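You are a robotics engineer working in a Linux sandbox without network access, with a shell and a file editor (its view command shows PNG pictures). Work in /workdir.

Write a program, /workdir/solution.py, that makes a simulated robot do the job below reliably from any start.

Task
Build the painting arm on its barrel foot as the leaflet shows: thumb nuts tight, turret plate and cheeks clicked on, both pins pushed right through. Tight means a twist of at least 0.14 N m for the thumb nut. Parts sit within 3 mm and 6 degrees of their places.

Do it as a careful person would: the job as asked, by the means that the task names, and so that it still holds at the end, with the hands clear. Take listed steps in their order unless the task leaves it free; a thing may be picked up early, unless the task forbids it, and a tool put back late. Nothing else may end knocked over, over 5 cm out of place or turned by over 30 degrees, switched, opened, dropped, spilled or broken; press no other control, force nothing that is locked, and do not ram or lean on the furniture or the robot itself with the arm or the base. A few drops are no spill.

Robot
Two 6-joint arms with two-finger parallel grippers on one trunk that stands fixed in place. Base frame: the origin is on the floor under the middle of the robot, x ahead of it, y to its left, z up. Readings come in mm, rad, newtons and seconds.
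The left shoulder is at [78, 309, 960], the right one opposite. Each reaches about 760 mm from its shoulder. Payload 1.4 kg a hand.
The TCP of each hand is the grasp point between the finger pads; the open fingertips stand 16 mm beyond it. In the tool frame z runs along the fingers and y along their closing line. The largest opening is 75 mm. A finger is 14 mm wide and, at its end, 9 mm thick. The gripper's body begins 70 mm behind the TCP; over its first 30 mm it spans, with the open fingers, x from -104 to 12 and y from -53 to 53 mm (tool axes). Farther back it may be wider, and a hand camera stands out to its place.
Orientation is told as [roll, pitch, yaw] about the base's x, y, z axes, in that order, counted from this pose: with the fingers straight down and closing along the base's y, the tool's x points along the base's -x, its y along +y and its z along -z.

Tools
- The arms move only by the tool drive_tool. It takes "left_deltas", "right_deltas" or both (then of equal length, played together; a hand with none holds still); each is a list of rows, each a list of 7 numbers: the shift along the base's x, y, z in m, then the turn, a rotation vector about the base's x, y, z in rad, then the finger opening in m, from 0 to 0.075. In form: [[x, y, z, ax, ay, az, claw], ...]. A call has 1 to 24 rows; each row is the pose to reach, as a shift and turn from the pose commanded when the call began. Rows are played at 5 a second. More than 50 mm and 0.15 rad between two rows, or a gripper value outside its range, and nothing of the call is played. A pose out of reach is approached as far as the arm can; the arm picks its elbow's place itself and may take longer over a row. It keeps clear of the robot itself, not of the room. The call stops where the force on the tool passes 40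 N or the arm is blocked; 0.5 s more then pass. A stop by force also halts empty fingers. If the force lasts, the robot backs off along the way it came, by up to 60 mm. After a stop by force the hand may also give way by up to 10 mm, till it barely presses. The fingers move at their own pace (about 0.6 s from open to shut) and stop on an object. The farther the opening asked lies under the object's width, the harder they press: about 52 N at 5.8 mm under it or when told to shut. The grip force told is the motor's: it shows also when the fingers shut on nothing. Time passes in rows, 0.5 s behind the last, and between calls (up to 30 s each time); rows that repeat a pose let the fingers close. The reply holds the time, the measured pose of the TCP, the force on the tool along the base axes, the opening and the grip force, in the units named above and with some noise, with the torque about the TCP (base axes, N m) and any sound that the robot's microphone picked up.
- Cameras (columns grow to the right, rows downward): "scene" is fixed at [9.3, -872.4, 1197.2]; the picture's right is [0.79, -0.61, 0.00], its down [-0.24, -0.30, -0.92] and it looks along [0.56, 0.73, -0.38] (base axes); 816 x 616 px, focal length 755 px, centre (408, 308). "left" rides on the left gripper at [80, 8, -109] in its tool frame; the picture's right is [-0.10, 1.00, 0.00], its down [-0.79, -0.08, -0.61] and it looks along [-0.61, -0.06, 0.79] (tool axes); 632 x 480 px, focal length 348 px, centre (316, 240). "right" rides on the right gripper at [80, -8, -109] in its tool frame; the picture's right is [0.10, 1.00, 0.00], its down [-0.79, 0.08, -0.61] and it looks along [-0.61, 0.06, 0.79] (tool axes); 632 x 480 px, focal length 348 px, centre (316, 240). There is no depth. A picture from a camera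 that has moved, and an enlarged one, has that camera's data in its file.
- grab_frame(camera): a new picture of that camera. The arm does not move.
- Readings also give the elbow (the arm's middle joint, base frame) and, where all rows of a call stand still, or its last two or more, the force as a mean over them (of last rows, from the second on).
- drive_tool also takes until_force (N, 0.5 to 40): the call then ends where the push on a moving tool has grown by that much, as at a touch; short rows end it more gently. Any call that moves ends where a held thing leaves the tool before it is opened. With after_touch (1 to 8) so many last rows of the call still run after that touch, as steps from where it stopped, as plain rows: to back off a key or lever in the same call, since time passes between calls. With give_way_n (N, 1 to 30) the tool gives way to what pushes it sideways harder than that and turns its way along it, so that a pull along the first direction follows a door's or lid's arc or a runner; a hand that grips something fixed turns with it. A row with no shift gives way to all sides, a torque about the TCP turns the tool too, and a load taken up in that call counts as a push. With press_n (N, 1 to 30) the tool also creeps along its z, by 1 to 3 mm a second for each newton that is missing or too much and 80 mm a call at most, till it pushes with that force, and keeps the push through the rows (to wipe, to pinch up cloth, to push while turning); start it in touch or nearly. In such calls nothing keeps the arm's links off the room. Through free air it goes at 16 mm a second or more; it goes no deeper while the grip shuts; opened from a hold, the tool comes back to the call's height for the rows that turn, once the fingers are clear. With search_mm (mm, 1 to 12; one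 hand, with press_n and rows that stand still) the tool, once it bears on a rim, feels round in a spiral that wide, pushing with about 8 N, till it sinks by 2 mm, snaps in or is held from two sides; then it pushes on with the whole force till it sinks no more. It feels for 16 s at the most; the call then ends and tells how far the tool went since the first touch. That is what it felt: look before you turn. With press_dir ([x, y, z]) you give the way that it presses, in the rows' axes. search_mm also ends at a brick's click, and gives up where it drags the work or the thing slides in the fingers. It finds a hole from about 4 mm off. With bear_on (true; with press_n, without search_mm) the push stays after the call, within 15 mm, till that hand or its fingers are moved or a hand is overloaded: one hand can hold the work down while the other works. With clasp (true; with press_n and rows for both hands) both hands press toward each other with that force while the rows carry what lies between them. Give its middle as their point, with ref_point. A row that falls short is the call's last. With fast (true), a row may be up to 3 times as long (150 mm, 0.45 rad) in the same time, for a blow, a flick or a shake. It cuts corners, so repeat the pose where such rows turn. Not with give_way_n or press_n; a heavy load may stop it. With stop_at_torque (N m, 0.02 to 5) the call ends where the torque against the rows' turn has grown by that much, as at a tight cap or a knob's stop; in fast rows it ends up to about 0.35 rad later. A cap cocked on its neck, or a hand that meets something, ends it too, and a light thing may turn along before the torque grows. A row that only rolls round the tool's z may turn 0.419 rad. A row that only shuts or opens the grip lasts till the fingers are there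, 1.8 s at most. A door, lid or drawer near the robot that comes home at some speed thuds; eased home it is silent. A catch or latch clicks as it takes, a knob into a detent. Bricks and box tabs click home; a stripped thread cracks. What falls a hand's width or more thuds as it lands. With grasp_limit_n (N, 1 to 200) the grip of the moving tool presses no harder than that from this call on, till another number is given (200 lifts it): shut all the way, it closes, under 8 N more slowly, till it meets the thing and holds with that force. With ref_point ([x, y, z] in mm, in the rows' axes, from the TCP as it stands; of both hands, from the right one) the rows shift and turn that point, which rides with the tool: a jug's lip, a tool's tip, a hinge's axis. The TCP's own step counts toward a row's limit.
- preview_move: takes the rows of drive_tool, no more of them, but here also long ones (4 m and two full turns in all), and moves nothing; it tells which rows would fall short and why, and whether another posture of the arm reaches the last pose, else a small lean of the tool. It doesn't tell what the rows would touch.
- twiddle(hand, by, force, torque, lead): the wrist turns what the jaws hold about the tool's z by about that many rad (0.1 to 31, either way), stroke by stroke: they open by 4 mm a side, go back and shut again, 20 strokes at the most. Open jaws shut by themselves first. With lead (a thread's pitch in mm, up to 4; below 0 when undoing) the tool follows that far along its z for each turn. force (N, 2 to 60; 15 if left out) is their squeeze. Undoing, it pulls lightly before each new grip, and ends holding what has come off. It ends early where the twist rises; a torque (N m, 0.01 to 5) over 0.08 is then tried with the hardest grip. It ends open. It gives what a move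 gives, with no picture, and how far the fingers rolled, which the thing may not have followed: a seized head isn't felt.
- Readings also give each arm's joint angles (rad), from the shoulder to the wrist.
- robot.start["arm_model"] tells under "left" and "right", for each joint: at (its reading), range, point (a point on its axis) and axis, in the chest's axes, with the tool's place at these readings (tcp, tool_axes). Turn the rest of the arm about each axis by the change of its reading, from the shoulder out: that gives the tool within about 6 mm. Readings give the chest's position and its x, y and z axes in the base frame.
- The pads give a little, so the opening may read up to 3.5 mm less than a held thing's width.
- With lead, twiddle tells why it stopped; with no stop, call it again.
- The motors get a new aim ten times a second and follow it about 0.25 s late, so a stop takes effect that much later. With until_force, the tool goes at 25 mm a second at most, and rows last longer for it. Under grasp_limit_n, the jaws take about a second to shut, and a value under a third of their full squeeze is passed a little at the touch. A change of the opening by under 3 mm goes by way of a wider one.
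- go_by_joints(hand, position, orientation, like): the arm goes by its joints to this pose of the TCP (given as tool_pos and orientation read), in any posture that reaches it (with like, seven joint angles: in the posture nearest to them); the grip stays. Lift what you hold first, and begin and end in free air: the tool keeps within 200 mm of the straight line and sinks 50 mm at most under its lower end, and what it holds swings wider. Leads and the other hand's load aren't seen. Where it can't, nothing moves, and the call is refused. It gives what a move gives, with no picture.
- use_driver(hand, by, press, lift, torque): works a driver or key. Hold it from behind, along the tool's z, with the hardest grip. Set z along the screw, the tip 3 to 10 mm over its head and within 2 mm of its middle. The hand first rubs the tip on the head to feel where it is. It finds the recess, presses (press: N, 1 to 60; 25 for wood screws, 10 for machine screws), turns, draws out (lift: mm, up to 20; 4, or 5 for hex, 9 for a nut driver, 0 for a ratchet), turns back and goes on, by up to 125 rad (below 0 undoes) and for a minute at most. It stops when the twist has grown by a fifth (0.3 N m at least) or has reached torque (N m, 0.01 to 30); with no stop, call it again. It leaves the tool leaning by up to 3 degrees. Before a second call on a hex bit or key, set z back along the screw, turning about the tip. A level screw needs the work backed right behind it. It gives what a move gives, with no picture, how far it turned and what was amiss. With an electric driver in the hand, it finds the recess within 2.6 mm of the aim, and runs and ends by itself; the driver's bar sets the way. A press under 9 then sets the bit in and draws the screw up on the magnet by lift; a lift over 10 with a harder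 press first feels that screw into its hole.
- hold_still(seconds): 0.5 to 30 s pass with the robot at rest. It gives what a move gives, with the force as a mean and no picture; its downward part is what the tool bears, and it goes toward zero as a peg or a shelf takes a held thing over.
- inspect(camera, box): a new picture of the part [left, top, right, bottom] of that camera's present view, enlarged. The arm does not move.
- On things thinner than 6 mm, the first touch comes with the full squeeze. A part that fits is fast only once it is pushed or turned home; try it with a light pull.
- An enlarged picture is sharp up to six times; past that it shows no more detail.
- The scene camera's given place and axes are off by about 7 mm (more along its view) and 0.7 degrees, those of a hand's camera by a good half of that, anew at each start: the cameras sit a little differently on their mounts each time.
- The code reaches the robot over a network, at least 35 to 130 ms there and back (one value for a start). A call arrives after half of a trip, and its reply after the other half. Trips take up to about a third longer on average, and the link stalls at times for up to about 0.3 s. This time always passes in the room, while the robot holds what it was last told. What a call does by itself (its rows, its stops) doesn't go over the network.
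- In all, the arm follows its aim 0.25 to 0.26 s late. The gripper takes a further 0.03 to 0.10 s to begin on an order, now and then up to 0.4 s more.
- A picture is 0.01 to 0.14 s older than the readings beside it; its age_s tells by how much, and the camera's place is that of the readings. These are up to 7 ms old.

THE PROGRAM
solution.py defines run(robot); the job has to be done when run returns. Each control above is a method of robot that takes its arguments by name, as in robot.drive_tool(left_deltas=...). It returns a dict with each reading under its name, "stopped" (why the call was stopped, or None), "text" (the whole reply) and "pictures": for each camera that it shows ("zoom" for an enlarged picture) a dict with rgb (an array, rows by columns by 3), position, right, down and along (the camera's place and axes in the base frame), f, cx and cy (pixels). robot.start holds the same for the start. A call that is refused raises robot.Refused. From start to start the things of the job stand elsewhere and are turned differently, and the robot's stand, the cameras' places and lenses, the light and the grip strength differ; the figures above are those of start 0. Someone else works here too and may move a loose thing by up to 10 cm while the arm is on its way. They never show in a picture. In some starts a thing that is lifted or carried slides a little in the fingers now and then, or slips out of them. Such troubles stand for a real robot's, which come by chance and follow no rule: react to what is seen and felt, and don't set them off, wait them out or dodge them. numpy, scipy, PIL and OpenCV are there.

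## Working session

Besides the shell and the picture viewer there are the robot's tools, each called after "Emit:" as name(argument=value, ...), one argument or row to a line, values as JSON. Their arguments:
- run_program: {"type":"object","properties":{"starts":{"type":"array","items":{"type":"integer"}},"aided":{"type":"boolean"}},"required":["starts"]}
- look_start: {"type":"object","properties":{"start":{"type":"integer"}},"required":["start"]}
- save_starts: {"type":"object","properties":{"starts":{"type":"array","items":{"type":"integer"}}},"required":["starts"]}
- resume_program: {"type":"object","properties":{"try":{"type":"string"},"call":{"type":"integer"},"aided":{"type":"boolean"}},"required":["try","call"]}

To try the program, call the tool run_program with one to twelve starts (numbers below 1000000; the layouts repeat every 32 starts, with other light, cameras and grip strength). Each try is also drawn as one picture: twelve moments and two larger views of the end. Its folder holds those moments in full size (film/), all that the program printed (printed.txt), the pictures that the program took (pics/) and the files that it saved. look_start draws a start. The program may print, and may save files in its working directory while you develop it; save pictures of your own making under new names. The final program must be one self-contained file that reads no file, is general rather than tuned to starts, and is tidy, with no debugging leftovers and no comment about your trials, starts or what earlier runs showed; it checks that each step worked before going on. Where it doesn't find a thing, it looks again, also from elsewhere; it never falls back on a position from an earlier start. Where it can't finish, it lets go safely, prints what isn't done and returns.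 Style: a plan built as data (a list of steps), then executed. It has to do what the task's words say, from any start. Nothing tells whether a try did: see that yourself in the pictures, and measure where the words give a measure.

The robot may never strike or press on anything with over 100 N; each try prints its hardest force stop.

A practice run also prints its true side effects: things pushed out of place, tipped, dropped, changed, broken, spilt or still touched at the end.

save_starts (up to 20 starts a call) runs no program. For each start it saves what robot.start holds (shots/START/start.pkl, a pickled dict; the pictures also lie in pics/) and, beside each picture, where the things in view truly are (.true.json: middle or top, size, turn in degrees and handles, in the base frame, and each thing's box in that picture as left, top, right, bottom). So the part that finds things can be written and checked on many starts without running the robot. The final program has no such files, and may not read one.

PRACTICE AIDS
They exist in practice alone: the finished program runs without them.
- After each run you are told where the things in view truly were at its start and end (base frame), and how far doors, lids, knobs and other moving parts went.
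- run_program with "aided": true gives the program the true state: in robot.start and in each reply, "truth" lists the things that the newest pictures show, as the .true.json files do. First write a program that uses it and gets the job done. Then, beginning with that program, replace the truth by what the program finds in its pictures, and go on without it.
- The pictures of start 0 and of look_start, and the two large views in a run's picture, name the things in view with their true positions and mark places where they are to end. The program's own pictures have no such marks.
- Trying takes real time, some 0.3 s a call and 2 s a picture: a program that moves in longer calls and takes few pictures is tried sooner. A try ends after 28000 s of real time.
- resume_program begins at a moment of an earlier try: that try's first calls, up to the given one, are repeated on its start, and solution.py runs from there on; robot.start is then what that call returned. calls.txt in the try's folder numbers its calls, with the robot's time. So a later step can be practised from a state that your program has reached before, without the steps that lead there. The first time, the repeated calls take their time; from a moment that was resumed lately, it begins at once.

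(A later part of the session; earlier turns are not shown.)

```bash
cd /workdir && cat dev/mode.json && wc -l src/*.py && ls dev | head -100 && ls runs | tail -5 && cat dev/stub.py && cat dev/build.py
```

```text
{"cap": 500, "until": 1797902643.1712239, "upto": "battery"}   116 src/00_geom.py
   147 src/10_shapes.py
   226 src/20_kit.py
   217 src/25_arm.py
   229 src/30_vision.py
   133 src/35_locate.py
   141 src/40_room.py
   258 src/45_find.py
   345 src/50_grasp.py
    56 src/55_plan.py
   291 src/60_bench.py
   134 src/65_scout.py
   716 src/70_build.py
  3009 total
__pycache__
body_D.pkl
build.py
cad.py
cam.py
cases
dims.json
e30.py
e31.py
e32.py
e33.py
e34.py
e35.py
e36.py
e37.py
ed.py
err.pkl
err.py
fallback.py
fitcad.py
fitfinger.py
found_0.pkl
found_1.pkl
found_11.pkl
found_12.pkl
found_13.pkl
found_15.pkl
found_2.pkl
found_3.pkl
found_5.pkl
found_6.pkl
found_9.pkl
g1.py
g2.py
g3.py
grab.py
harness.py
hb.py
kin.py
lg.sh
lib.py
loc0.py
loc1.py
loc2.py
mk.py
mock.py
mode.json
mont.py
ortho.py
ov.py
rp.py
s_body.py
s_finger.py
s_nut.py
s_rep.py
s_stair.py
s_survey.py
s_tow.py
scenes.pkl
sheet.py
show.py
src_027
src_029
src_030
stub.py
t1.py
t_aim.py
t_aim2.py
t_blind.py
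t_body.py
t_body2.py
t_body3.py
t_cast.py
t_cell.py
t_col.py
t_droop.py
t_edge.py
t_fetch.py
t_find.py
t_forced.py
t_kal.py
t_leaf.py
t_lost.py
t_mask.py
t_mat.py
t_mat2.py
t_mem.py
t_mock.py
t_plan.py
t_rest.py
t_rim.py
t_rp.py
t_sc.py
t_top.py
t_track.py
t_tur.py
t_way.py
t_why.py
tab.py
truth.py
030_start26
030_start27
031_start24
031_start25
031_start6
import sys
sys.path.insert(0,'/workdir/dev')
from harness import *
def run(robot):
    b,mode=begin(robot)
    try:
        if mode.get('script'): exec(open('/workdir/dev/'+mode['script']).read(),{**globals(),'b':b,'mode':mode})
        else:
            lib.UPTO=mode.get("upto")
            b.build();log('DONE');print('DONE')
    except (Exception,Cap): log(traceback.format_exc());print(traceback.format_exc()[-90:])
    import resource;log('END cpu',time.process_time(),'MB',resource.getrusage(0).ru_maxrss//1024)
"""Writes the self-contained program."""
import glob,re,sys
text=''.join(open(f).read().strip('\n')+'\n\n\n' for f in sorted(glob.glob('/workdir/src/[0-9]*.py')))
lines=[l.replace('#FINAL ','') for l in text.split('\n') if not l.rstrip().endswith('# DEV')]
out='\n'.join(lines).replace('except Trouble as error:\n                    if way_out','except Trouble:\n                    if way_out').rstrip('\n')+'\n'
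assert not re.search(r'(?<![.\w])(log|show|checkpoint|resync|ONLY|UPTO|name_of)\(|DEV',out)
compile(out,'solution','exec');open(sys.argv[1] if sys.argv[1:] else '/workdir/solution.py','w').write(out);print(len(out.split('\n')),'lines')
```

```bash
cd /workdir && cat src/70_build.py | head -380
```

```text
# ---------------------------------------------------------------- handling parts

class Handler(Scout):
    def examine(self, arm, part, *doubts, others=()):
        """Measures the part from where the hand is, and gives it up as lost if it isn't there."""
        views = self.watch(arm, part.centre, 2 * part.shape.radius + 25)
        seen = self.refit(part, views, *doubts, others=others)
        show("examine", views, [(part.shape, part.T)])  # DEV
        if not seen:
            self.lose(part)
            raise Trouble("the part is not where it should be")
        return views

    def make_sure(self, part, views):
        """Seeks a better fit round about for a part that the views bear out poorly, and gives it up if there is none."""
        if part.score < 0.42:
            around = [shifted(part.T, shift) for far, count in ((12, 6), (24, 12)) for shift in layer(circle(0, 0, far, count), 0)]
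            self.refit(part, views, spread((4, 4, 1), (2, 2, 8)), others=around)
        if part.score < LIKELY:
            self.lose(part)
            raise Trouble("the part is not where it should be")

    def mind_flips(self, part, views):
        """Takes the part to lie the other way round if the views clearly show it so."""
        sights = sights_of(views, self.bodies(part), part.centre, part.shape.radius + 8)
        fits = [judged(part.kind, part.T @ flip, False, 1.2, sights, None, 2000) for flip in part.kind.flips]
        best = max(fits, key=lambda fit: fit.evidence)
        log("flips", name_of(part.kind), part.handled, [(f.score, f.evidence) for f in fits])  # DEV
        if best.score > LIKELY and best.evidence > (1.3 if part.handled else 1.12) * fits[0].evidence + 10:
            log("FLIPPED", name_of(part.kind))  # DEV
            part.T = best.T

    def refit_held(self, arm, views):
        """Measures the held part, which may have slid or swung between the pads."""
        part, tool = arm.load, arm.tool()
        pads = put(tool, 7 * EZ)
        slides = [levered(spread((s, 0.6, s), (1.5, 3 * s, 1.5), tool[:3, :3]), part.centre - pads) for s in (2, 5)]
        if part.settling is None:
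            seen = self.refit(part, views, spread(0.4, 0.7), *slides, least=0.27)
        else:
            others = [tool @ part.settling, halfway(part.T, tool @ part.settling)]
            seen = self.refit(part, views, spread(0.4, 0.7), slides[0] + spread(1, 4), others=others, least=0.27)
        swung = [nudged(part.T, np.r_[0, 0, 0, a * DEG * tool[:3, 1]], pads) for a in range(-105, 106, 15) if a]
        seen = seen or self.refit(part, views, slides[0] + spread(1, 2), others=swung)
        part.in_hand = inv(tool) @ part.T
        if not seen:
            raise Trouble("the part has shifted in the fingers")

    def approach(self, part, move):
        """How wide to open the fingers for the move, and the pose to look at the part from."""
        grasp, room = part.T @ move.relabel @ move.grasp, self.room(part)
        way_in = np.array([backed(grasp, back) for back in (0, 10, 20)])
        opening = move.gap and next((move.gap + extra for extra in (20, 14)
                                     if room.takes_hand(way_in, move.gap + extra + 2, TIGHT).all()), move.gap + 8)
        room = self.room()
        for back, height in ((60, 70), (45, 60), (35, 45), (35, 0)):
            T = backed(grasp, back)
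            T = shifted(T, max(0, height - put(T, 16 * EZ)[2]) * EZ)
            q = move.arm.joints(T)
            if leeway(q) > 0.06 and room.takes_path(move.arm, np.array([q]), ROOMY, [opening]):
                break
        return T, opening

    def first_open(self, part, moves):
        """The first of the moves that the arm has a way to; None if there is none."""
        room = self.room()
        for move in moves:
            (before, opening), grasp = self.approach(part, move), part.T @ move.relabel @ move.grasp
            if room.passable(move.arm, [before, backed(grasp, 24), grasp], opening):
                return move
        return None

    def draw_near(self, part, move, in_hole=False):
        """Brings the hand before the part and measures it anew; returns the tool's pose for the move."""
        arm = move.arm
        self.take_up(arm)
        self.travel(arm, *self.approach(part, move))
        self.review()
        if self.lost:
            raise Trouble("a part has been moved")
        before = part.T
        views = self.examine(arm, part, spread(0.5, 1), spread((4, 4, 1), (2, 2, 8)))
        if not in_hole:
            self.make_sure(part, views)
            self.mind_flips(part, views)
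        grasp = part.T @ move.relabel @ move.grasp
        if pieces(before, part.T, 20) > 3 or not self.room(part).takes_hand(
                shifted(grasp, 1.5 * EZ)[None], max(arm.opening - 3, 0), TIGHT)[0]:
            raise Trouble("the part lies otherwise than it seemed to")
        part.T, part.handled = part.T @ move.relabel, True
        part.haunts = (part.T,)
        self.shunned.append(grasp)
        return grasp

    def pick(self, part, move, lift):
        upward = lift[2] > 0.7 * norm(lift)
        arm, grasp = move.arm, self.draw_near(part, move, not upward)
        self.glide(arm, backed(grasp, 24))
        for _ in range(2):
            stopped = self.straight(arm, grasp, 5, until_force=15)["stopped"]
            log("at grasp", gap(arm.tool(), grasp), arm.force)  # DEV
            if norm(gap(arm.tool(), grasp)[:3]) < 1.7:
                break
            if not stopped:
                arm.aim_checks = 1
                arm.check_aim()
        opening = arm.opening
        if norm(gap(arm.tool(), grasp)[:3]) < 5:
            self.grip(arm, move.width - 7)
        log("closed", move.width, arm.width, gap(arm.tool(), grasp), arm.force)  # DEV
        if not move.width - 3.3 < arm.width < move.gap + (0.7 if move.gap == move.width else 6):
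            empty = arm.width < max(move.width - 6, 1)
            self.grip(arm, opening)
            self.withdraw(arm)
            if empty:
                part.mirages += (part.centre,)
                self.lose(part)
            else:
                self.examine(arm, part, spread(0.5, 1), spread((4, 4, 1), (2, 2, 8)))
            raise Trouble("the fingers did not close on the part")
        views = self.look(arm, (part.centre, 2 * part.shape.radius + 15))
        tool = arm.tool()
        held = nudged(pose(), gap(pose(), inv(tool) @ grasp) * (1, 0, 1, 0, 1, 0))
        part.T, part.cov = tool @ held @ inv(move.square), spread((0.6, 0.6, 0.6), (1, 1.5, 1), tool[:3, :3])
        if move.purpose == "tow":
            part.settling, askew = inv(tool) @ part.T, tool @ held @ inv(move.grasp)
            self.refit(part, views, spread(0, 0), spread(2, 4), others=[halfway(part.T, askew), askew])
        else:
            part.settling = None
            self.refit(part, views, spread(0, 0))
        show("closed", views, [(part.shape, part.T), *arm.bodies()[:2]])  # DEV
        arm.load, part.in_hand = part, inv(tool) @ part.T
        part.stuck, part.clarity, part.mirages = False, 0.0, ()
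        if self.straight(arm, shifted(tool, lift), 10, until_force=25 if upward else 14)["stopped"]:
            self.release(arm)
            raise Trouble("the part would not come free")
        self.shunned.pop()
        log("lifted", arm.width, gap(pose(), part.in_hand @ move.grasp))  # DEV

    def release(self, arm):
        arm.load = None
        self.grip(arm, arm.width + 9.5)
        self.withdraw(arm)

    def put_down(self, arm, rest):
        part = arm.load
        self.travel(arm, shifted(rest, 15 * EZ) @ inv(part.in_hand))
        with contextlib.suppress(Trouble):
            self.refit_held(arm, self.watch(arm, part.centre, 2 * part.shape.radius + 25))
        self.glide(arm, shifted(rest, 5 * EZ) @ inv(part.in_hand))
        self.straight(arm, shifted(rest, -1.5 * EZ) @ inv(part.in_hand), 1.5)
        log("put down", gap(part.T, rest), arm.force)  # DEV
        self.release(arm)
        part.T, part.cov = rest, lying_doubt(1.5, 2, False)
        self.examine(arm, part, spread(0, 0), spread((4, 4, 1), (2, 2, 8)))

    def resting_place(self, arm):
        """Where on the mat the held part can be put down, in whatever way its hold allows; None if nowhere."""
        part, room = arm.load, self.room(arm.load)
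        held = Grasps(np.array(part.kind.variants)[:, None] @ inv(part.in_hand), vec(arm.width), vec(0))
        holds = Holds(room, [arm], part.kind, held)
        rests = [stop.T @ part.kind.variants[costs.argmin()]
                 for stop in sorted(holds.stopovers, key=lambda stop: stop.holds.min() + stop.cost)[:20]
                 for costs in [holds.at(stop.T)] if np.isfinite(costs.min())]
        lowest = np.r_[put(part.T, part.shape.hull), put(arm.tool(), FINGER_TIP.hull)][:, 2].min()
        rests += [shifted(part.T, spot - (*part.centre[:2], lowest - 3)) for spot in holds.spots()]
        return next((rest for rest in rests
                     if room.passable(arm, [shifted(rest, 15 * EZ), rest] @ inv(part.in_hand), arm.width, part)), None)

    def set_aside(self, arm):
        with contextlib.suppress(Trouble):
            self.refit_held(arm, self.watch(arm, arm.load.centre, 2 * arm.load.shape.radius + 25))
        rest = self.resting_place(arm)
        if rest is None:
            raise Trouble("there is no place to put the part down")
        self.put_down(arm, rest)

    def drag(self, part, move):
        """Drags the part along under the shut fingertips."""
        arm, shift = move.arm, gap(part.T, move.rest)[:3]
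        start = self.draw_near(part, move)
        give = 5 + 10 * (1 - start[2, 2] ** 2)    # the more the tool leans, the more its wrist gives way
        self.glide(arm, shifted(start, 6 * EZ))
        self.straight(arm, shifted(start, -(4 + give) * EZ), 3)
        self.straight(arm, shifted(arm.aimed(), shift), 5)
        log("dragged", shift, gap(start, arm.tool()), arm.force)  # DEV
        part.T = shifted(part.T, gap(start, arm.tool())[:3] * (1, 1, 0))
        self.straight(arm, backed(shifted(arm.tool(), 20 * EZ), 25), 10)
        self.lose(part)
        self.search()
        if part not in self.parts:
            raise Trouble("the dragged part is not to be seen")


# ---------------------------------------------------------------- fitting parts

PITCH, RUNNING_GRIP, FULL_GRIP, TIGHT_TWIST = 1.0, 15, 200, 0.25
PLAY = spread(0.2, 0.2), spread((1.5, 1.5, 1), 1.5)    # how far a fitted part may have moved: hardly, or within its play
FOOT = vec(0, 15, 75)    # the point that the upright arm leans about


class Fitter(Handler):
    def goal(self, step):
        parent = self.fitted.get(step.on)
        return (parent.T if parent else self.goal(next(s for s in PLAN if s.name == step.on))) @ pose(step.place)

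    def way(self, step):
        """The way in, as the part that takes the step's part now stands."""
        return self.goal(step)[:3, :3] @ step.way

    def relabel(self, part, step):
        """Of the turns that leave the part looking the same, the one that brings it nearest to its place."""
        goal = self.goal(step)
        return max(step.kind.variants, key=lambda V: ((part.T @ V)[:3, :3] * goal[:3, :3]).sum())

    def miss(self, part, step):
        """The shift and turn that would bring the part's nose to its place."""
        return gap(part.T @ self.relabel(part, step) @ pose(step.nose), self.goal(step) @ pose(step.nose))

    def short(self, part, step):
        return self.miss(part, step)[:3] @ self.way(step)

    def aside(self, part, step):
        """The shift that would bring the part in line: at its nose, or at the hole's mouth once the nose is inside."""
        miss, way = self.miss(part, step), self.way(step)
        shift = miss[:3] - np.clip(step.stroke - miss[:3] @ way, 0, step.stroke) * np.cross(miss[3:], way)
        return shift - (shift @ way) * way

    def tilt(self, part, step):
        turn = self.miss(part, step)[3:]
        return norm(np.cross(turn, self.way(step)) if len(step.kind.variants) > 4 else turn)

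    def engaged(self, part, step, slack=1.0):
        return (norm(self.aside(part, step)) < 3.5 * slack and self.tilt(part, step) < 10 * DEG * slack
                and -3 * slack < self.short(part, step) < step.stroke + 2 * slack)

    def on_rim(self, part, step):
        return self.short(part, step) > step.stroke - 3.5

    def tool_at(self, arm, step, short):
        """The tool's pose with the held part that far short of its place."""
        return shifted(self.goal(step), -short * self.way(step)) @ inv(arm.load.in_hand)

    def refit_parent(self, step, views):
        """Measures the part that takes the step's part; a firm one only if the hand's camera shows it too."""
        parent = self.fitted[step.on]
        if not step.frail:
            if views[-1].shows(put(parent.T, parent.shape.cover(8))).mean() > 0.3:
                self.refit(parent, views, *PLAY, least=0.15)
        elif not self.refit(parent, views, *PLAY, PLAY[0] + levered(spread(0, 2.5), parent.centre - FOOT), least=0.15):
            self.lose(parent)
            raise Trouble(f"the {step.on} has left its place")

    def depths(self, step, most):
        """The part's poses on its way in, up to that far short of its place."""
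        return [shifted(self.goal(step), -short * self.way(step)) for short in np.arange(0, most + 2, 3.0)]

    def check(self, arm, part, step, most):
        """Measures a part that has been let go at most that far short of its place, and the one that takes it."""
        part.T = part.T @ self.relabel(part, step)
        if step.guided:
            part.T = pose(part.T[:3, 3], aligning(part.T[:3, :3] @ step.way, self.way(step)) @ part.T[:3, :3])
        others = [pose(T[:3, 3], part.T[:3, :3]) for T in self.depths(step, most + 3)]
        views = self.examine(arm, part, spread(0.6, 1), spread(1 + np.abs(step.way), 3), others=others)
        self.refit_parent(step, views)
        return views

    def sight(self, arm, step):
        """Measures the held part and the one that takes it."""
        part = arm.load
        mouth = put(shifted(self.goal(step), -step.stroke * self.way(step)), step.nose)
        views = self.watch(arm, (mouth + part.centre) / 2, 2 * part.shape.radius + norm(mouth - part.centre) / 2 + 25)
        self.refit_parent(step, views)
        self.refit_held(arm, views)
        show("sight", views, [(part.shape, part.T), (self.fitted[step.on].shape, self.fitted[step.on].T)])  # DEV
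        log("MISS", self.miss(part, step), arm.force)  # DEV

    def line_up(self, arm, step):
        """Brings the part to just before its hole, by the readings and then by the pictures."""
        arm.aim_checks = 0
        for _ in range(4):
            for _ in range(3):
                self.run_up(arm, self.tool_at(arm, step, step.stroke + 4), self.way(step))
                log("ran up", self.miss(arm.load, step))  # DEV
                if norm(self.aside(arm.load, step)) < 0.5:
                    break
            self.sight(arm, step)
            if norm(self.aside(arm.load, step)) < 0.75:
                break

    def depth(self, arm, step):
        """How far short of its place the hand has room to bring the part."""
        room = self.room(arm.load)
        for short in np.arange(step.slacks[0], step.slacks[-1] + 3.1):
            tool = self.tool_at(arm, step, short)
            if leeway(arm.joints(tool)) > 0.04 and all(room.takes_hand(tool[None], arm.width + extra, TIGHT)[0] for extra in (1, 7)):
                return short
        raise Trouble("the hand has no room with the part held so")

    def push(self, arm, step, depth):
        """Pushes the part in till it is that far short of its place, with a wiggle where it is held up inside."""
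        part, end, force = arm.load, depth - (2 if depth == step.slacks[0] else 0.5), 6 if step.frail else 9
        for wiggles in range(3):
            if wiggles:
                self.wiggle(arm, self.tool_at(arm, step, end), self.way(step), 1.5 + 1.5 * wiggles)
            self.creep(arm, self.tool_at(arm, step, end), self.way(step), force)
            log("pushed", self.miss(part, step), arm.force)  # DEV
            if step.frail or self.on_rim(part, step) or self.short(part, step) > depth + 1.5:
                self.sight(arm, step)
            if self.on_rim(part, step) or self.short(part, step) < depth + 2:
                return

    def wipe(self, arm, step):
        """Slides the part that bears on the rim across its hole, with a light push."""
        aside = self.aside(arm.load, step)
        middle = self.tool_at(arm, step, step.stroke - 3.5)
        self.through(arm, [shifted(middle, far * unit(aside))
                           for far in (*np.arange(-norm(aside), 2.6, 0.6), 1.5, 0.5, 0)])

    def feel(self, arm, step, attempt):
        """Seeks the hole with a part that bears on its rim."""
        if attempt % 2 == 0:
            self.wipe(arm, step)
        elif step.frail:
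            self.wiggle(arm, self.tool_at(arm, step, 0), self.way(step), 3.5)
        else:
            self.press(arm, self.way(step), 4, 10, search_mm=7)
        log("felt", attempt, self.miss(arm.load, step), arm.force)  # DEV

    def insert(self, arm, step):
        part, parent, snaps = arm.load, self.fitted[step.on], self.snaps
        part.haunts = tuple(shifted(self.goal(step), -share * step.stroke * self.way(step)) for share in (0, 0.3, 0.6))
        self.travel(arm, self.tool_at(arm, step, step.stroke + 12))
        self.sight(arm, step)
        self.shunned.append(self.tool_at(arm, step, 0))
        for attempt in range(6):
            self.line_up(arm, step)
            depth, unloaded = self.depth(arm, step), parent.T
            self.push(arm, step, depth)
            if self.on_rim(part, step) and self.snaps == snaps:
                self.feel(arm, step, attempt)
                self.push(arm, step, depth)
            if step.finish == "click" and self.snaps == snaps and not self.on_rim(part, step):
                self.press(arm, self.way(step), 12, 10)
                self.sight(arm, step)
            part.clicked = step.finish == "click" and self.snaps > snaps
            if part.clicked or not self.on_rim(part, step) and self.short(part, step) < max(step.slacks[-1], depth) + 3.5:
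                return self.shunned.pop()
            parent.T = unloaded
            out = step.stroke + 5 - self.short(part, step)
            if self.straight(arm, shifted(arm.tool(), -out * self.way(step)), 3, until_force=14 if step.frail else 25)["stopped"]:
                return None
        raise Trouble("the part would not go in")

    def way_to_poke(self, part, step, left):
        """An arm and its tool's pose on the part from which to push it in by what is left."""
        goal, room = self.goal(step), self.room()
        at_home = Room(self.bodies(part) + self.furniture + [(part.shape, goal)])
        for point in step.backs:
            pokes = pokes_at(vec(*point), step.way)
            holds = Holds(at_home, self.arms, part.kind, pokes, self.shunned)
            for a, _, k in holds.distinct(holds.at(goal, self.way(step), left + 5), 30):
                tools = [shifted(goal @ pokes.tools[0, k], far * self.way(step)) for far in (-left - 15, 4)]
                if room.passable(self.arms[a], tools, 0):
                    return self.arms[a], pokes.tools[0, k]
        raise Trouble("no fingertip can get at the part")

    def poke(self, part, step, force):
        """Pushes the part home with the shut fingertips."""
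        left = max(self.short(part, step), 0)
        arm, poke = self.way_to_poke(part, step, left)
        log("poke", arm.hand, left, poke)  # DEV
        self.take_up(arm)
        self.travel(arm, shifted(self.goal(step) @ poke, -(left + 15) * self.way(step)), 0)
        self.check(arm, part, step, left)
        left = before = max(self.short(part, step), 0)
        home, arm.aim_checks = shifted(self.goal(step) @ poke, 4 * self.way(step)), 0
        self.run_up(arm, shifted(home, -(left + 4) * self.way(step)), self.way(step))
        beyond = shifted(home, (force / STIFFNESS if step.finish == "click" else force / 3) * self.way(step))
        for wiggles in range(3):
```

```bash
cd /workdir && cat src/70_build.py | tail -n +381
```

```text
            if wiggles:
                self.wiggle(arm, beyond, self.way(step), 2.8)
            self.creep(arm, beyond, self.way(step), force)
            left = np.clip(gap(arm.tool(), home)[:3] @ self.way(step), 0, left)
            if left < 0.8 or step.finish == "click":
                break
        log("poked", gap(arm.tool(), home), arm.force)  # DEV
        part.T = shifted(part.T, (before - left) * self.way(step))
        self.straight(arm, shifted(arm.tool(), -20 * self.way(step)), 10)
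        self.check(arm, part, step, before)

    def let_go(self, arm, step):
        part = arm.load
        self.release(arm)
        views = self.check(arm, part, step, max(self.short(part, step), 0))
        if not (step.guided or part.clicked):
            self.mind_flips(part, views)
        log("LET GO", self.miss(part, step), part.clicked)  # DEV

    def push_on(self, part, step):
        """Pushes a part that stands far out of its hole farther in, with a new grasp if one has the room."""
        holds, slack = Holds(self.room(part), self.arms, part.kind, None, self.shunned), step.slacks[0]
        costs = holds.at(shifted(self.goal(step), -slack * self.way(step)), self.way(step), self.short(part, step) - slack)
        moves = [Move("fit", self.arms[a], 0, *[holds.grasps.tools[variant, family], holds.grasps.widths[family]] * 2,
                      self.relabel(part, step)) for a, variant, family in holds.distinct(costs + holds.grasps.costs, 12)]
        if move := self.first_open(part, moves):
            log("push on", move.arm.hand, part.T @ move.relabel @ move.grasp)  # DEV
            self.pick(part, move, 0 * self.way(step))
            self.push(move.arm, step, slack)
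            self.let_go(move.arm, step)

    def screw(self, nut, step):
        """Turns the nut down, stroke by stroke, and tightens it."""
        room = self.room()
        for arm, grasp, sweep in Holds(self.room(nut), self.arms, NUT, None, self.shunned).sweeps(self.goal(step)):
            tools = [self.goal(step) @ pose(R=rz(-a)) @ grasp for a in np.linspace(0, sweep, 5)]
            if room.passable(arm, [backed(tools[0], 40), *tools], 28):
                break
        else:
            raise Trouble("the fingers have no room to turn the nut")
        log("sweep", arm.hand, grasp, sweep / DEG)  # DEV

        def turned_to(a):
            return shifted(self.goal(step), height * EZ) @ pose(R=rz(-a)) @ grasp

        def stroke(end, pace, grip, twist):
            """Turns the nut with that grip, lets go and turns back; returns how far it got if the twist stopped it."""
            self.drive(arm, [], 0, 1, grasp_limit_n=grip)
            held, start = abs(arm.width - 18.8) < 2, arm.tool()
            stopped = held and self.through(arm, map(turned_to, np.linspace(0, end, int(end / pace) + 2)[1:]),
                                            stop_at_torque=twist)["stopped"]
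            got = -gap(start, arm.tool())[5]
            log("stroke", grip, arm.width, got / DEG, arm.torque * 100, arm.force)  # DEV
            self.drive(arm, [], 28, 1, grasp_limit_n=FULL_GRIP)
            self.through(arm, map(turned_to, np.linspace(got, 0, int(abs(got) / 0.13) + 3)[1:]))
            if not held:
                self.withdraw(arm)
                raise Trouble("the fingers did not close on the nut")
            return got if stopped else None

        def measured():
            nut.T, nut.cov = shifted(self.goal(step), height * EZ), spread((0.3, 0.3, 0.8), 0.3)
            self.examine(arm, nut, spread(0, 0))
            log("NUT", self.short(nut, step))  # DEV
            return self.short(nut, step)

        height = self.short(nut, step)
        self.take_up(arm)
        self.travel(arm, backed(turned_to(0), 35), 28)
        height = measured()
        self.glide(arm, turned_to(0))
        heights = [height]
        while height > 0.6 and (len(heights) < 4 or height < heights[-4] - 0.8):
            for _ in range(3 if height > 1.3 else 1):
                height -= PITCH * sweep / (2 * np.pi)
                if stroke(sweep, 0.13, RUNNING_GRIP, 0.12) is not None:
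                    break
            heights.append(height := measured())
        tight = 0
        for _ in range(int(14 / min(sweep, 1.0))):
            if -1.8 < height < 1.5 and tight < 2:
                tight = 0 if stroke(min(sweep, 1.0), 0.035, FULL_GRIP, TIGHT_TWIST) is None else tight + 1
        height = measured()
        self.withdraw(arm)
        if tight < 2 and height < -1.8:
            nut.T, nut.stuck = self.goal(step) @ NUT.flips[1], True
            raise Trouble("the nut is upside down")
        if tight < 2 or height > 1.2:
            raise Trouble("the nut did not come tight")


# ---------------------------------------------------------------- carrying out the plan

class Builder(Fitter):
    def part_for(self, step):
        if all(part.kind is not step.kind for part in self.loose()):
            self.missing, self.lost = [], self.lost + self.missing
            self.search()
        parts = [part for part in self.loose() if part.kind is step.kind]
        if not parts:
            raise Impasse(f"the {step.name} is not to be found")
        if len(parts) == 1:
            return parts[0]
        return min(parts, key=lambda part: (not self.engaged(part, step),
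                                            Holds(self.room(part), self.arms, part.kind).at(part.T, rough=True).min()))

    def way_out(self, part, step):
        """The way along which the part sits where it is, and how far it has to go back to come free."""
        if self.engaged(part, step, 2):
            return self.way(step), step.stroke + 8 - self.short(part, step)
        sunk = -self.room(part).headroom(put(part.T, part.shape.cover(4)), 1).min()
        return -EZ, float(np.clip(sunk + 6, 20, 80))

    def options(self, part, planner, direct, way, far):
        """The moves to go on with, the better sorts first."""
        room = self.room(part)
        picks = Holds(room, self.arms, part.kind, None, self.shunned).at(part.T, way, far)
        if np.isfinite(picks).any():
            yield from planner.moves(part.T, picks, direct)
        fetcher = Fetcher(room, self.arms, part.kind, part.T, self.shunned)
        yield from fetcher.tows(way, far)
        yield from fetcher.drags()

    def advance(self, part, planner, direct=True):
        """Makes the next move with the part; returns the arm if that now holds it for its place."""
        way, far = self.way_out(part, planner.step)
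        move = self.first_open(part, self.options(part, planner, direct, way, far))
        if move is None:
            raise Trouble("there is no way to take hold of the part")
        log("plan", move.purpose, move.arm.hand, move.cost, move.width, move.gap, move.rest, part.T @ move.relabel @ move.grasp)  # DEV
        if move.purpose == "drag":
            return self.drag(part, move)
        self.pick(part, move, -far * way)
        if move.purpose == "tow":
            return self.set_aside(move.arm)
        return move.arm if move.purpose == "fit" else self.put_down(move.arm, move.rest)

    def rooms_to_come(self, step):
        """The step's part, the room as it will be at that step, and the room that is free both now and then."""
        loose, added = self.loose(), []
        for earlier in PLAN[:PLAN.index(step) + 1]:
            if earlier.name not in self.fitted:
                part = next((p for p in loose if p.kind is earlier.kind), None)
                loose = [p for p in loose if p is not part]
                added.append((earlier.kind.shape, self.goal(earlier)))
        stay = [(MAT, pose()), (STANDS, pose()), *[(p.shape, p.T) for p in [*loose, *self.fitted.values()]]]
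        return part, Room(stay + added[:-1] + self.furniture), Room(self.bodies(part) + added[:-1] + self.furniture)

    def make_ready(self, step):
        """Moves the step's part now, if it lies out of reach or the growing work would bar the way to it."""
        for _ in range(4):
            part, later, both = self.rooms_to_come(step)
            if part is None:
                return
            planner = Planner(both, self.arms, step, self.goal(step), self.shunned)
            then, now = (planner.value(Holds(room, self.arms, part.kind).at(part.T)) for room in (later, self.room(part)))
            log("ready", step.name, then, now)  # DEV
            if then < now + 1.5:
                return
            self.advance(part, planner, direct=False)

    def bring(self, part, step):
        """Brings the part into its place, or as near to it as the hand has room."""
        planner = Planner(self.room(part), self.arms, step, self.goal(step), self.shunned)
        for _ in range(7):
            if arm := self.advance(part, planner):
                break
        else:
            raise Trouble("the part could not be turned the right way")
        self.insert(arm, step)
        self.let_go(arm, step)

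    def seated(self, part, step):
        if step.finish == "click":
            return part.clicked
        return self.engaged(part, step) and self.short(part, step) < 1.5 and (step.guided or self.tilt(part, step) < 5 * DEG)

    def fit(self, step):
        if step.on not in self.fitted:
            return
        part = self.part_for(step)
        if not part.clicked and (part.stuck or not self.engaged(part, step)):
            self.bring(part, step)
        if not part.clicked and not self.engaged(part, step):
            raise Trouble("the part did not stay in its place")
        if step.finish == "screw":
            part.stuck = self.short(part, step) > step.stroke - 3.5
            if part.stuck:
                raise Trouble("the nut is not on its thread")
            self.screw(part, step)
        else:
            for force in (6, 7, 8) if step.frail else (14, 20, 26) if step.finish == "click" else (8, 12, 16):
                if step.finish == "push" and self.short(part, step) > step.slacks[0] + 4:
                    self.push_on(part, step)
                if step.backs and not self.seated(part, step):
                    snaps = self.snaps
                    self.poke(part, step, force)
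                    part.clicked = step.finish == "click" and self.snaps > snaps
            part.stuck = not self.seated(part, step)
            if part.stuck:
                raise Trouble("the part is not home")
        log("PLACED", step.name, self.miss(part, step))  # DEV
        self.fitted[step.name] = part

    def click_again(self):
        """A pop tells that a clicked part has come loose: presses them in turn till as many have clicked."""
        steps = [step for step in reversed(PLAN) if step.finish == "click" and step.name in self.fitted]
        for force, step in itertools.product((16, 24), sorted(steps, key=lambda step: step.name != "far cheek")):
            if self.pops > 0 and step.name in self.fitted:
                snaps = self.snaps
                with contextlib.suppress(Trouble):
                    self.poke(self.fitted[step.name], step, force)
                self.pops -= self.snaps - snaps
        if self.pops > 0:
            print("A clicked part popped, and was not heard to click again.")
        self.pops = 0

    def leave_hole(self, step):
        """Lets go of a held part that is well in its hole, and draws back one that has only begun to go in."""
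        for arm in self.arms:
            if arm.load and arm.load.kind is step.kind and self.engaged(arm.load, step, 2):
                if self.on_rim(arm.load, step):
                    self.straight(arm, shifted(arm.tool(), -12 * self.way(step)), 3, until_force=14)
                else:
                    self.release(arm)

    def let_down(self, arm):
        """Lowers the held part where it is, till it touches something, and lets go."""
        part = arm.load
        height = self.room(part).headroom(put(part.T, part.shape.cover(5)), 0).min()
        with contextlib.suppress(Trouble):
            self.straight(arm, shifted(arm.tool(), -max(height, 0) * EZ), 6, until_force=8)
        if arm.load:
            self.lose(part)
            self.release(arm)

    def back_away(self, arm):
        away = arm.tool() if arm.load else backed(arm.tool(), 30)
        self.straight(arm, shifted(away, 25 * EZ), 8, until_force=15)

    def clear_hands(self):
        """Puts down what is held and parks the arms; a hand that is hemmed in backs away first."""
        for arm in sorted(self.arms, key=lambda arm: not arm.load):
            for way_out in (self.back_away, self.let_down, None):
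                try:
                    if arm.load:
                        self.set_aside(arm)
                    self.park(arm)
                    break
                except Trouble as error:
                    log("TROUBLE clearing", error)  # DEV
                    if way_out is None:
                        raise
                    with contextlib.suppress(Trouble):
                        (way_out if arm.load else self.back_away)(arm)

    def persist(self, action, step, tries):
        """Tries the action till it works; after a trouble it clears the hands and looks where the parts are."""
        self.shunned, trouble = [], None
        for _ in range(tries):
            try:
                if trouble:
                    self.leave_hole(step)
                    self.clear_hands()
                    self.review()
                if self.lost:
                    self.search()
                if self.pops:
                    self.click_again()
                return action(step)
            except (Trouble, ValueError, self.robot.Refused) as error:
                log("TROUBLE", step.name, error)  # DEV
                trouble = error
        raise Impasse(f"{step.name}: {trouble}")

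    def loosened(self):
        """Looks at the finished arm from several sides; returns the names of the parts that have left their places."""
        middle, steps = vec(0, 0, 130), [step for step in PLAN if step.finish == "push" or step.on in ("forearm", "wrist block")]
        views = [view for arm in self.arms for view in self.visit(arm, [(middle, 0)], 300, (middle, 200))]
        views.append(self.scene_view(middle, 220))
        for name in ("upper link", "forearm"):
            self.refit(self.fitted[name], views, *PLAY)
        faults = []
        for step in steps:
            part = self.fitted[step.name]
            if not self.refit(part, views, spread(0.5, 1), spread(2, 3), others=self.depths(step, 15), least=0.15):
                self.lose(part)
                return [*faults, step.name]
            log("WORK", step.name, self.miss(part, step))  # DEV
            faults += [] if self.seated(part, step) else [step.name]
        show("work", views, [(p.shape, p.T) for p in self.fitted.values()])  # DEV
        return faults

    def prepare(self):
        """Moves the parts that lie awkwardly; one that can't be got at is tried again after the others."""
        waiting = [step for step in PLAN if not step.home]
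        if ONLY: waiting = [step for step in waiting if step.name in ONLY]  # DEV
        for step in waiting * 2:
            if step in waiting:
                with contextlib.suppress(Impasse):
                    self.persist(self.make_ready, step, 3)
                    waiting.remove(step)

    def build(self):
        if not self.arms:  # DEV
            self.set_up()  # DEV
            checkpoint(self, "prepare")  # DEV
        if len(self.fitted) == 1 and not getattr(self, "prepared", 0):  # DEV
            self.prepare(); self.prepared = 1  # DEV
        #FINAL self.set_up()
        #FINAL self.prepare()
        for _ in range(len(PLAN) + 12):
            step = next((step for step in PLAN if step.name not in self.fitted), None)
            if ONLY: step = next((step for step in PLAN if step.name not in self.fitted and step.name in ONLY), None)  # DEV
            checkpoint(self, step.name if step else "inspect")  # DEV
            if step and step.name == UPTO: return  # DEV
            if step:
                self.persist(self.fit, step, 8)
            elif faults := self.persist(lambda _: self.loosened(), PLAN[-1], 3):
                self.fitted = {name: part for name, part in self.fitted.items() if name not in faults}
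            else:
                return
        raise Impasse("some parts do not stay in their places")


def run(robot):
    builder = Builder(robot)
    try:
        builder.build()
        print("The painting arm is built.")
    except Exception as error:
        print(f"Stopped: {error}.")
        print("Not done:", ", ".join(step.name for step in PLAN if step.name not in builder.fitted) or "the last check")
    finally:
        with contextlib.suppress(Trouble, robot.Refused):
            builder.clear_hands()
```

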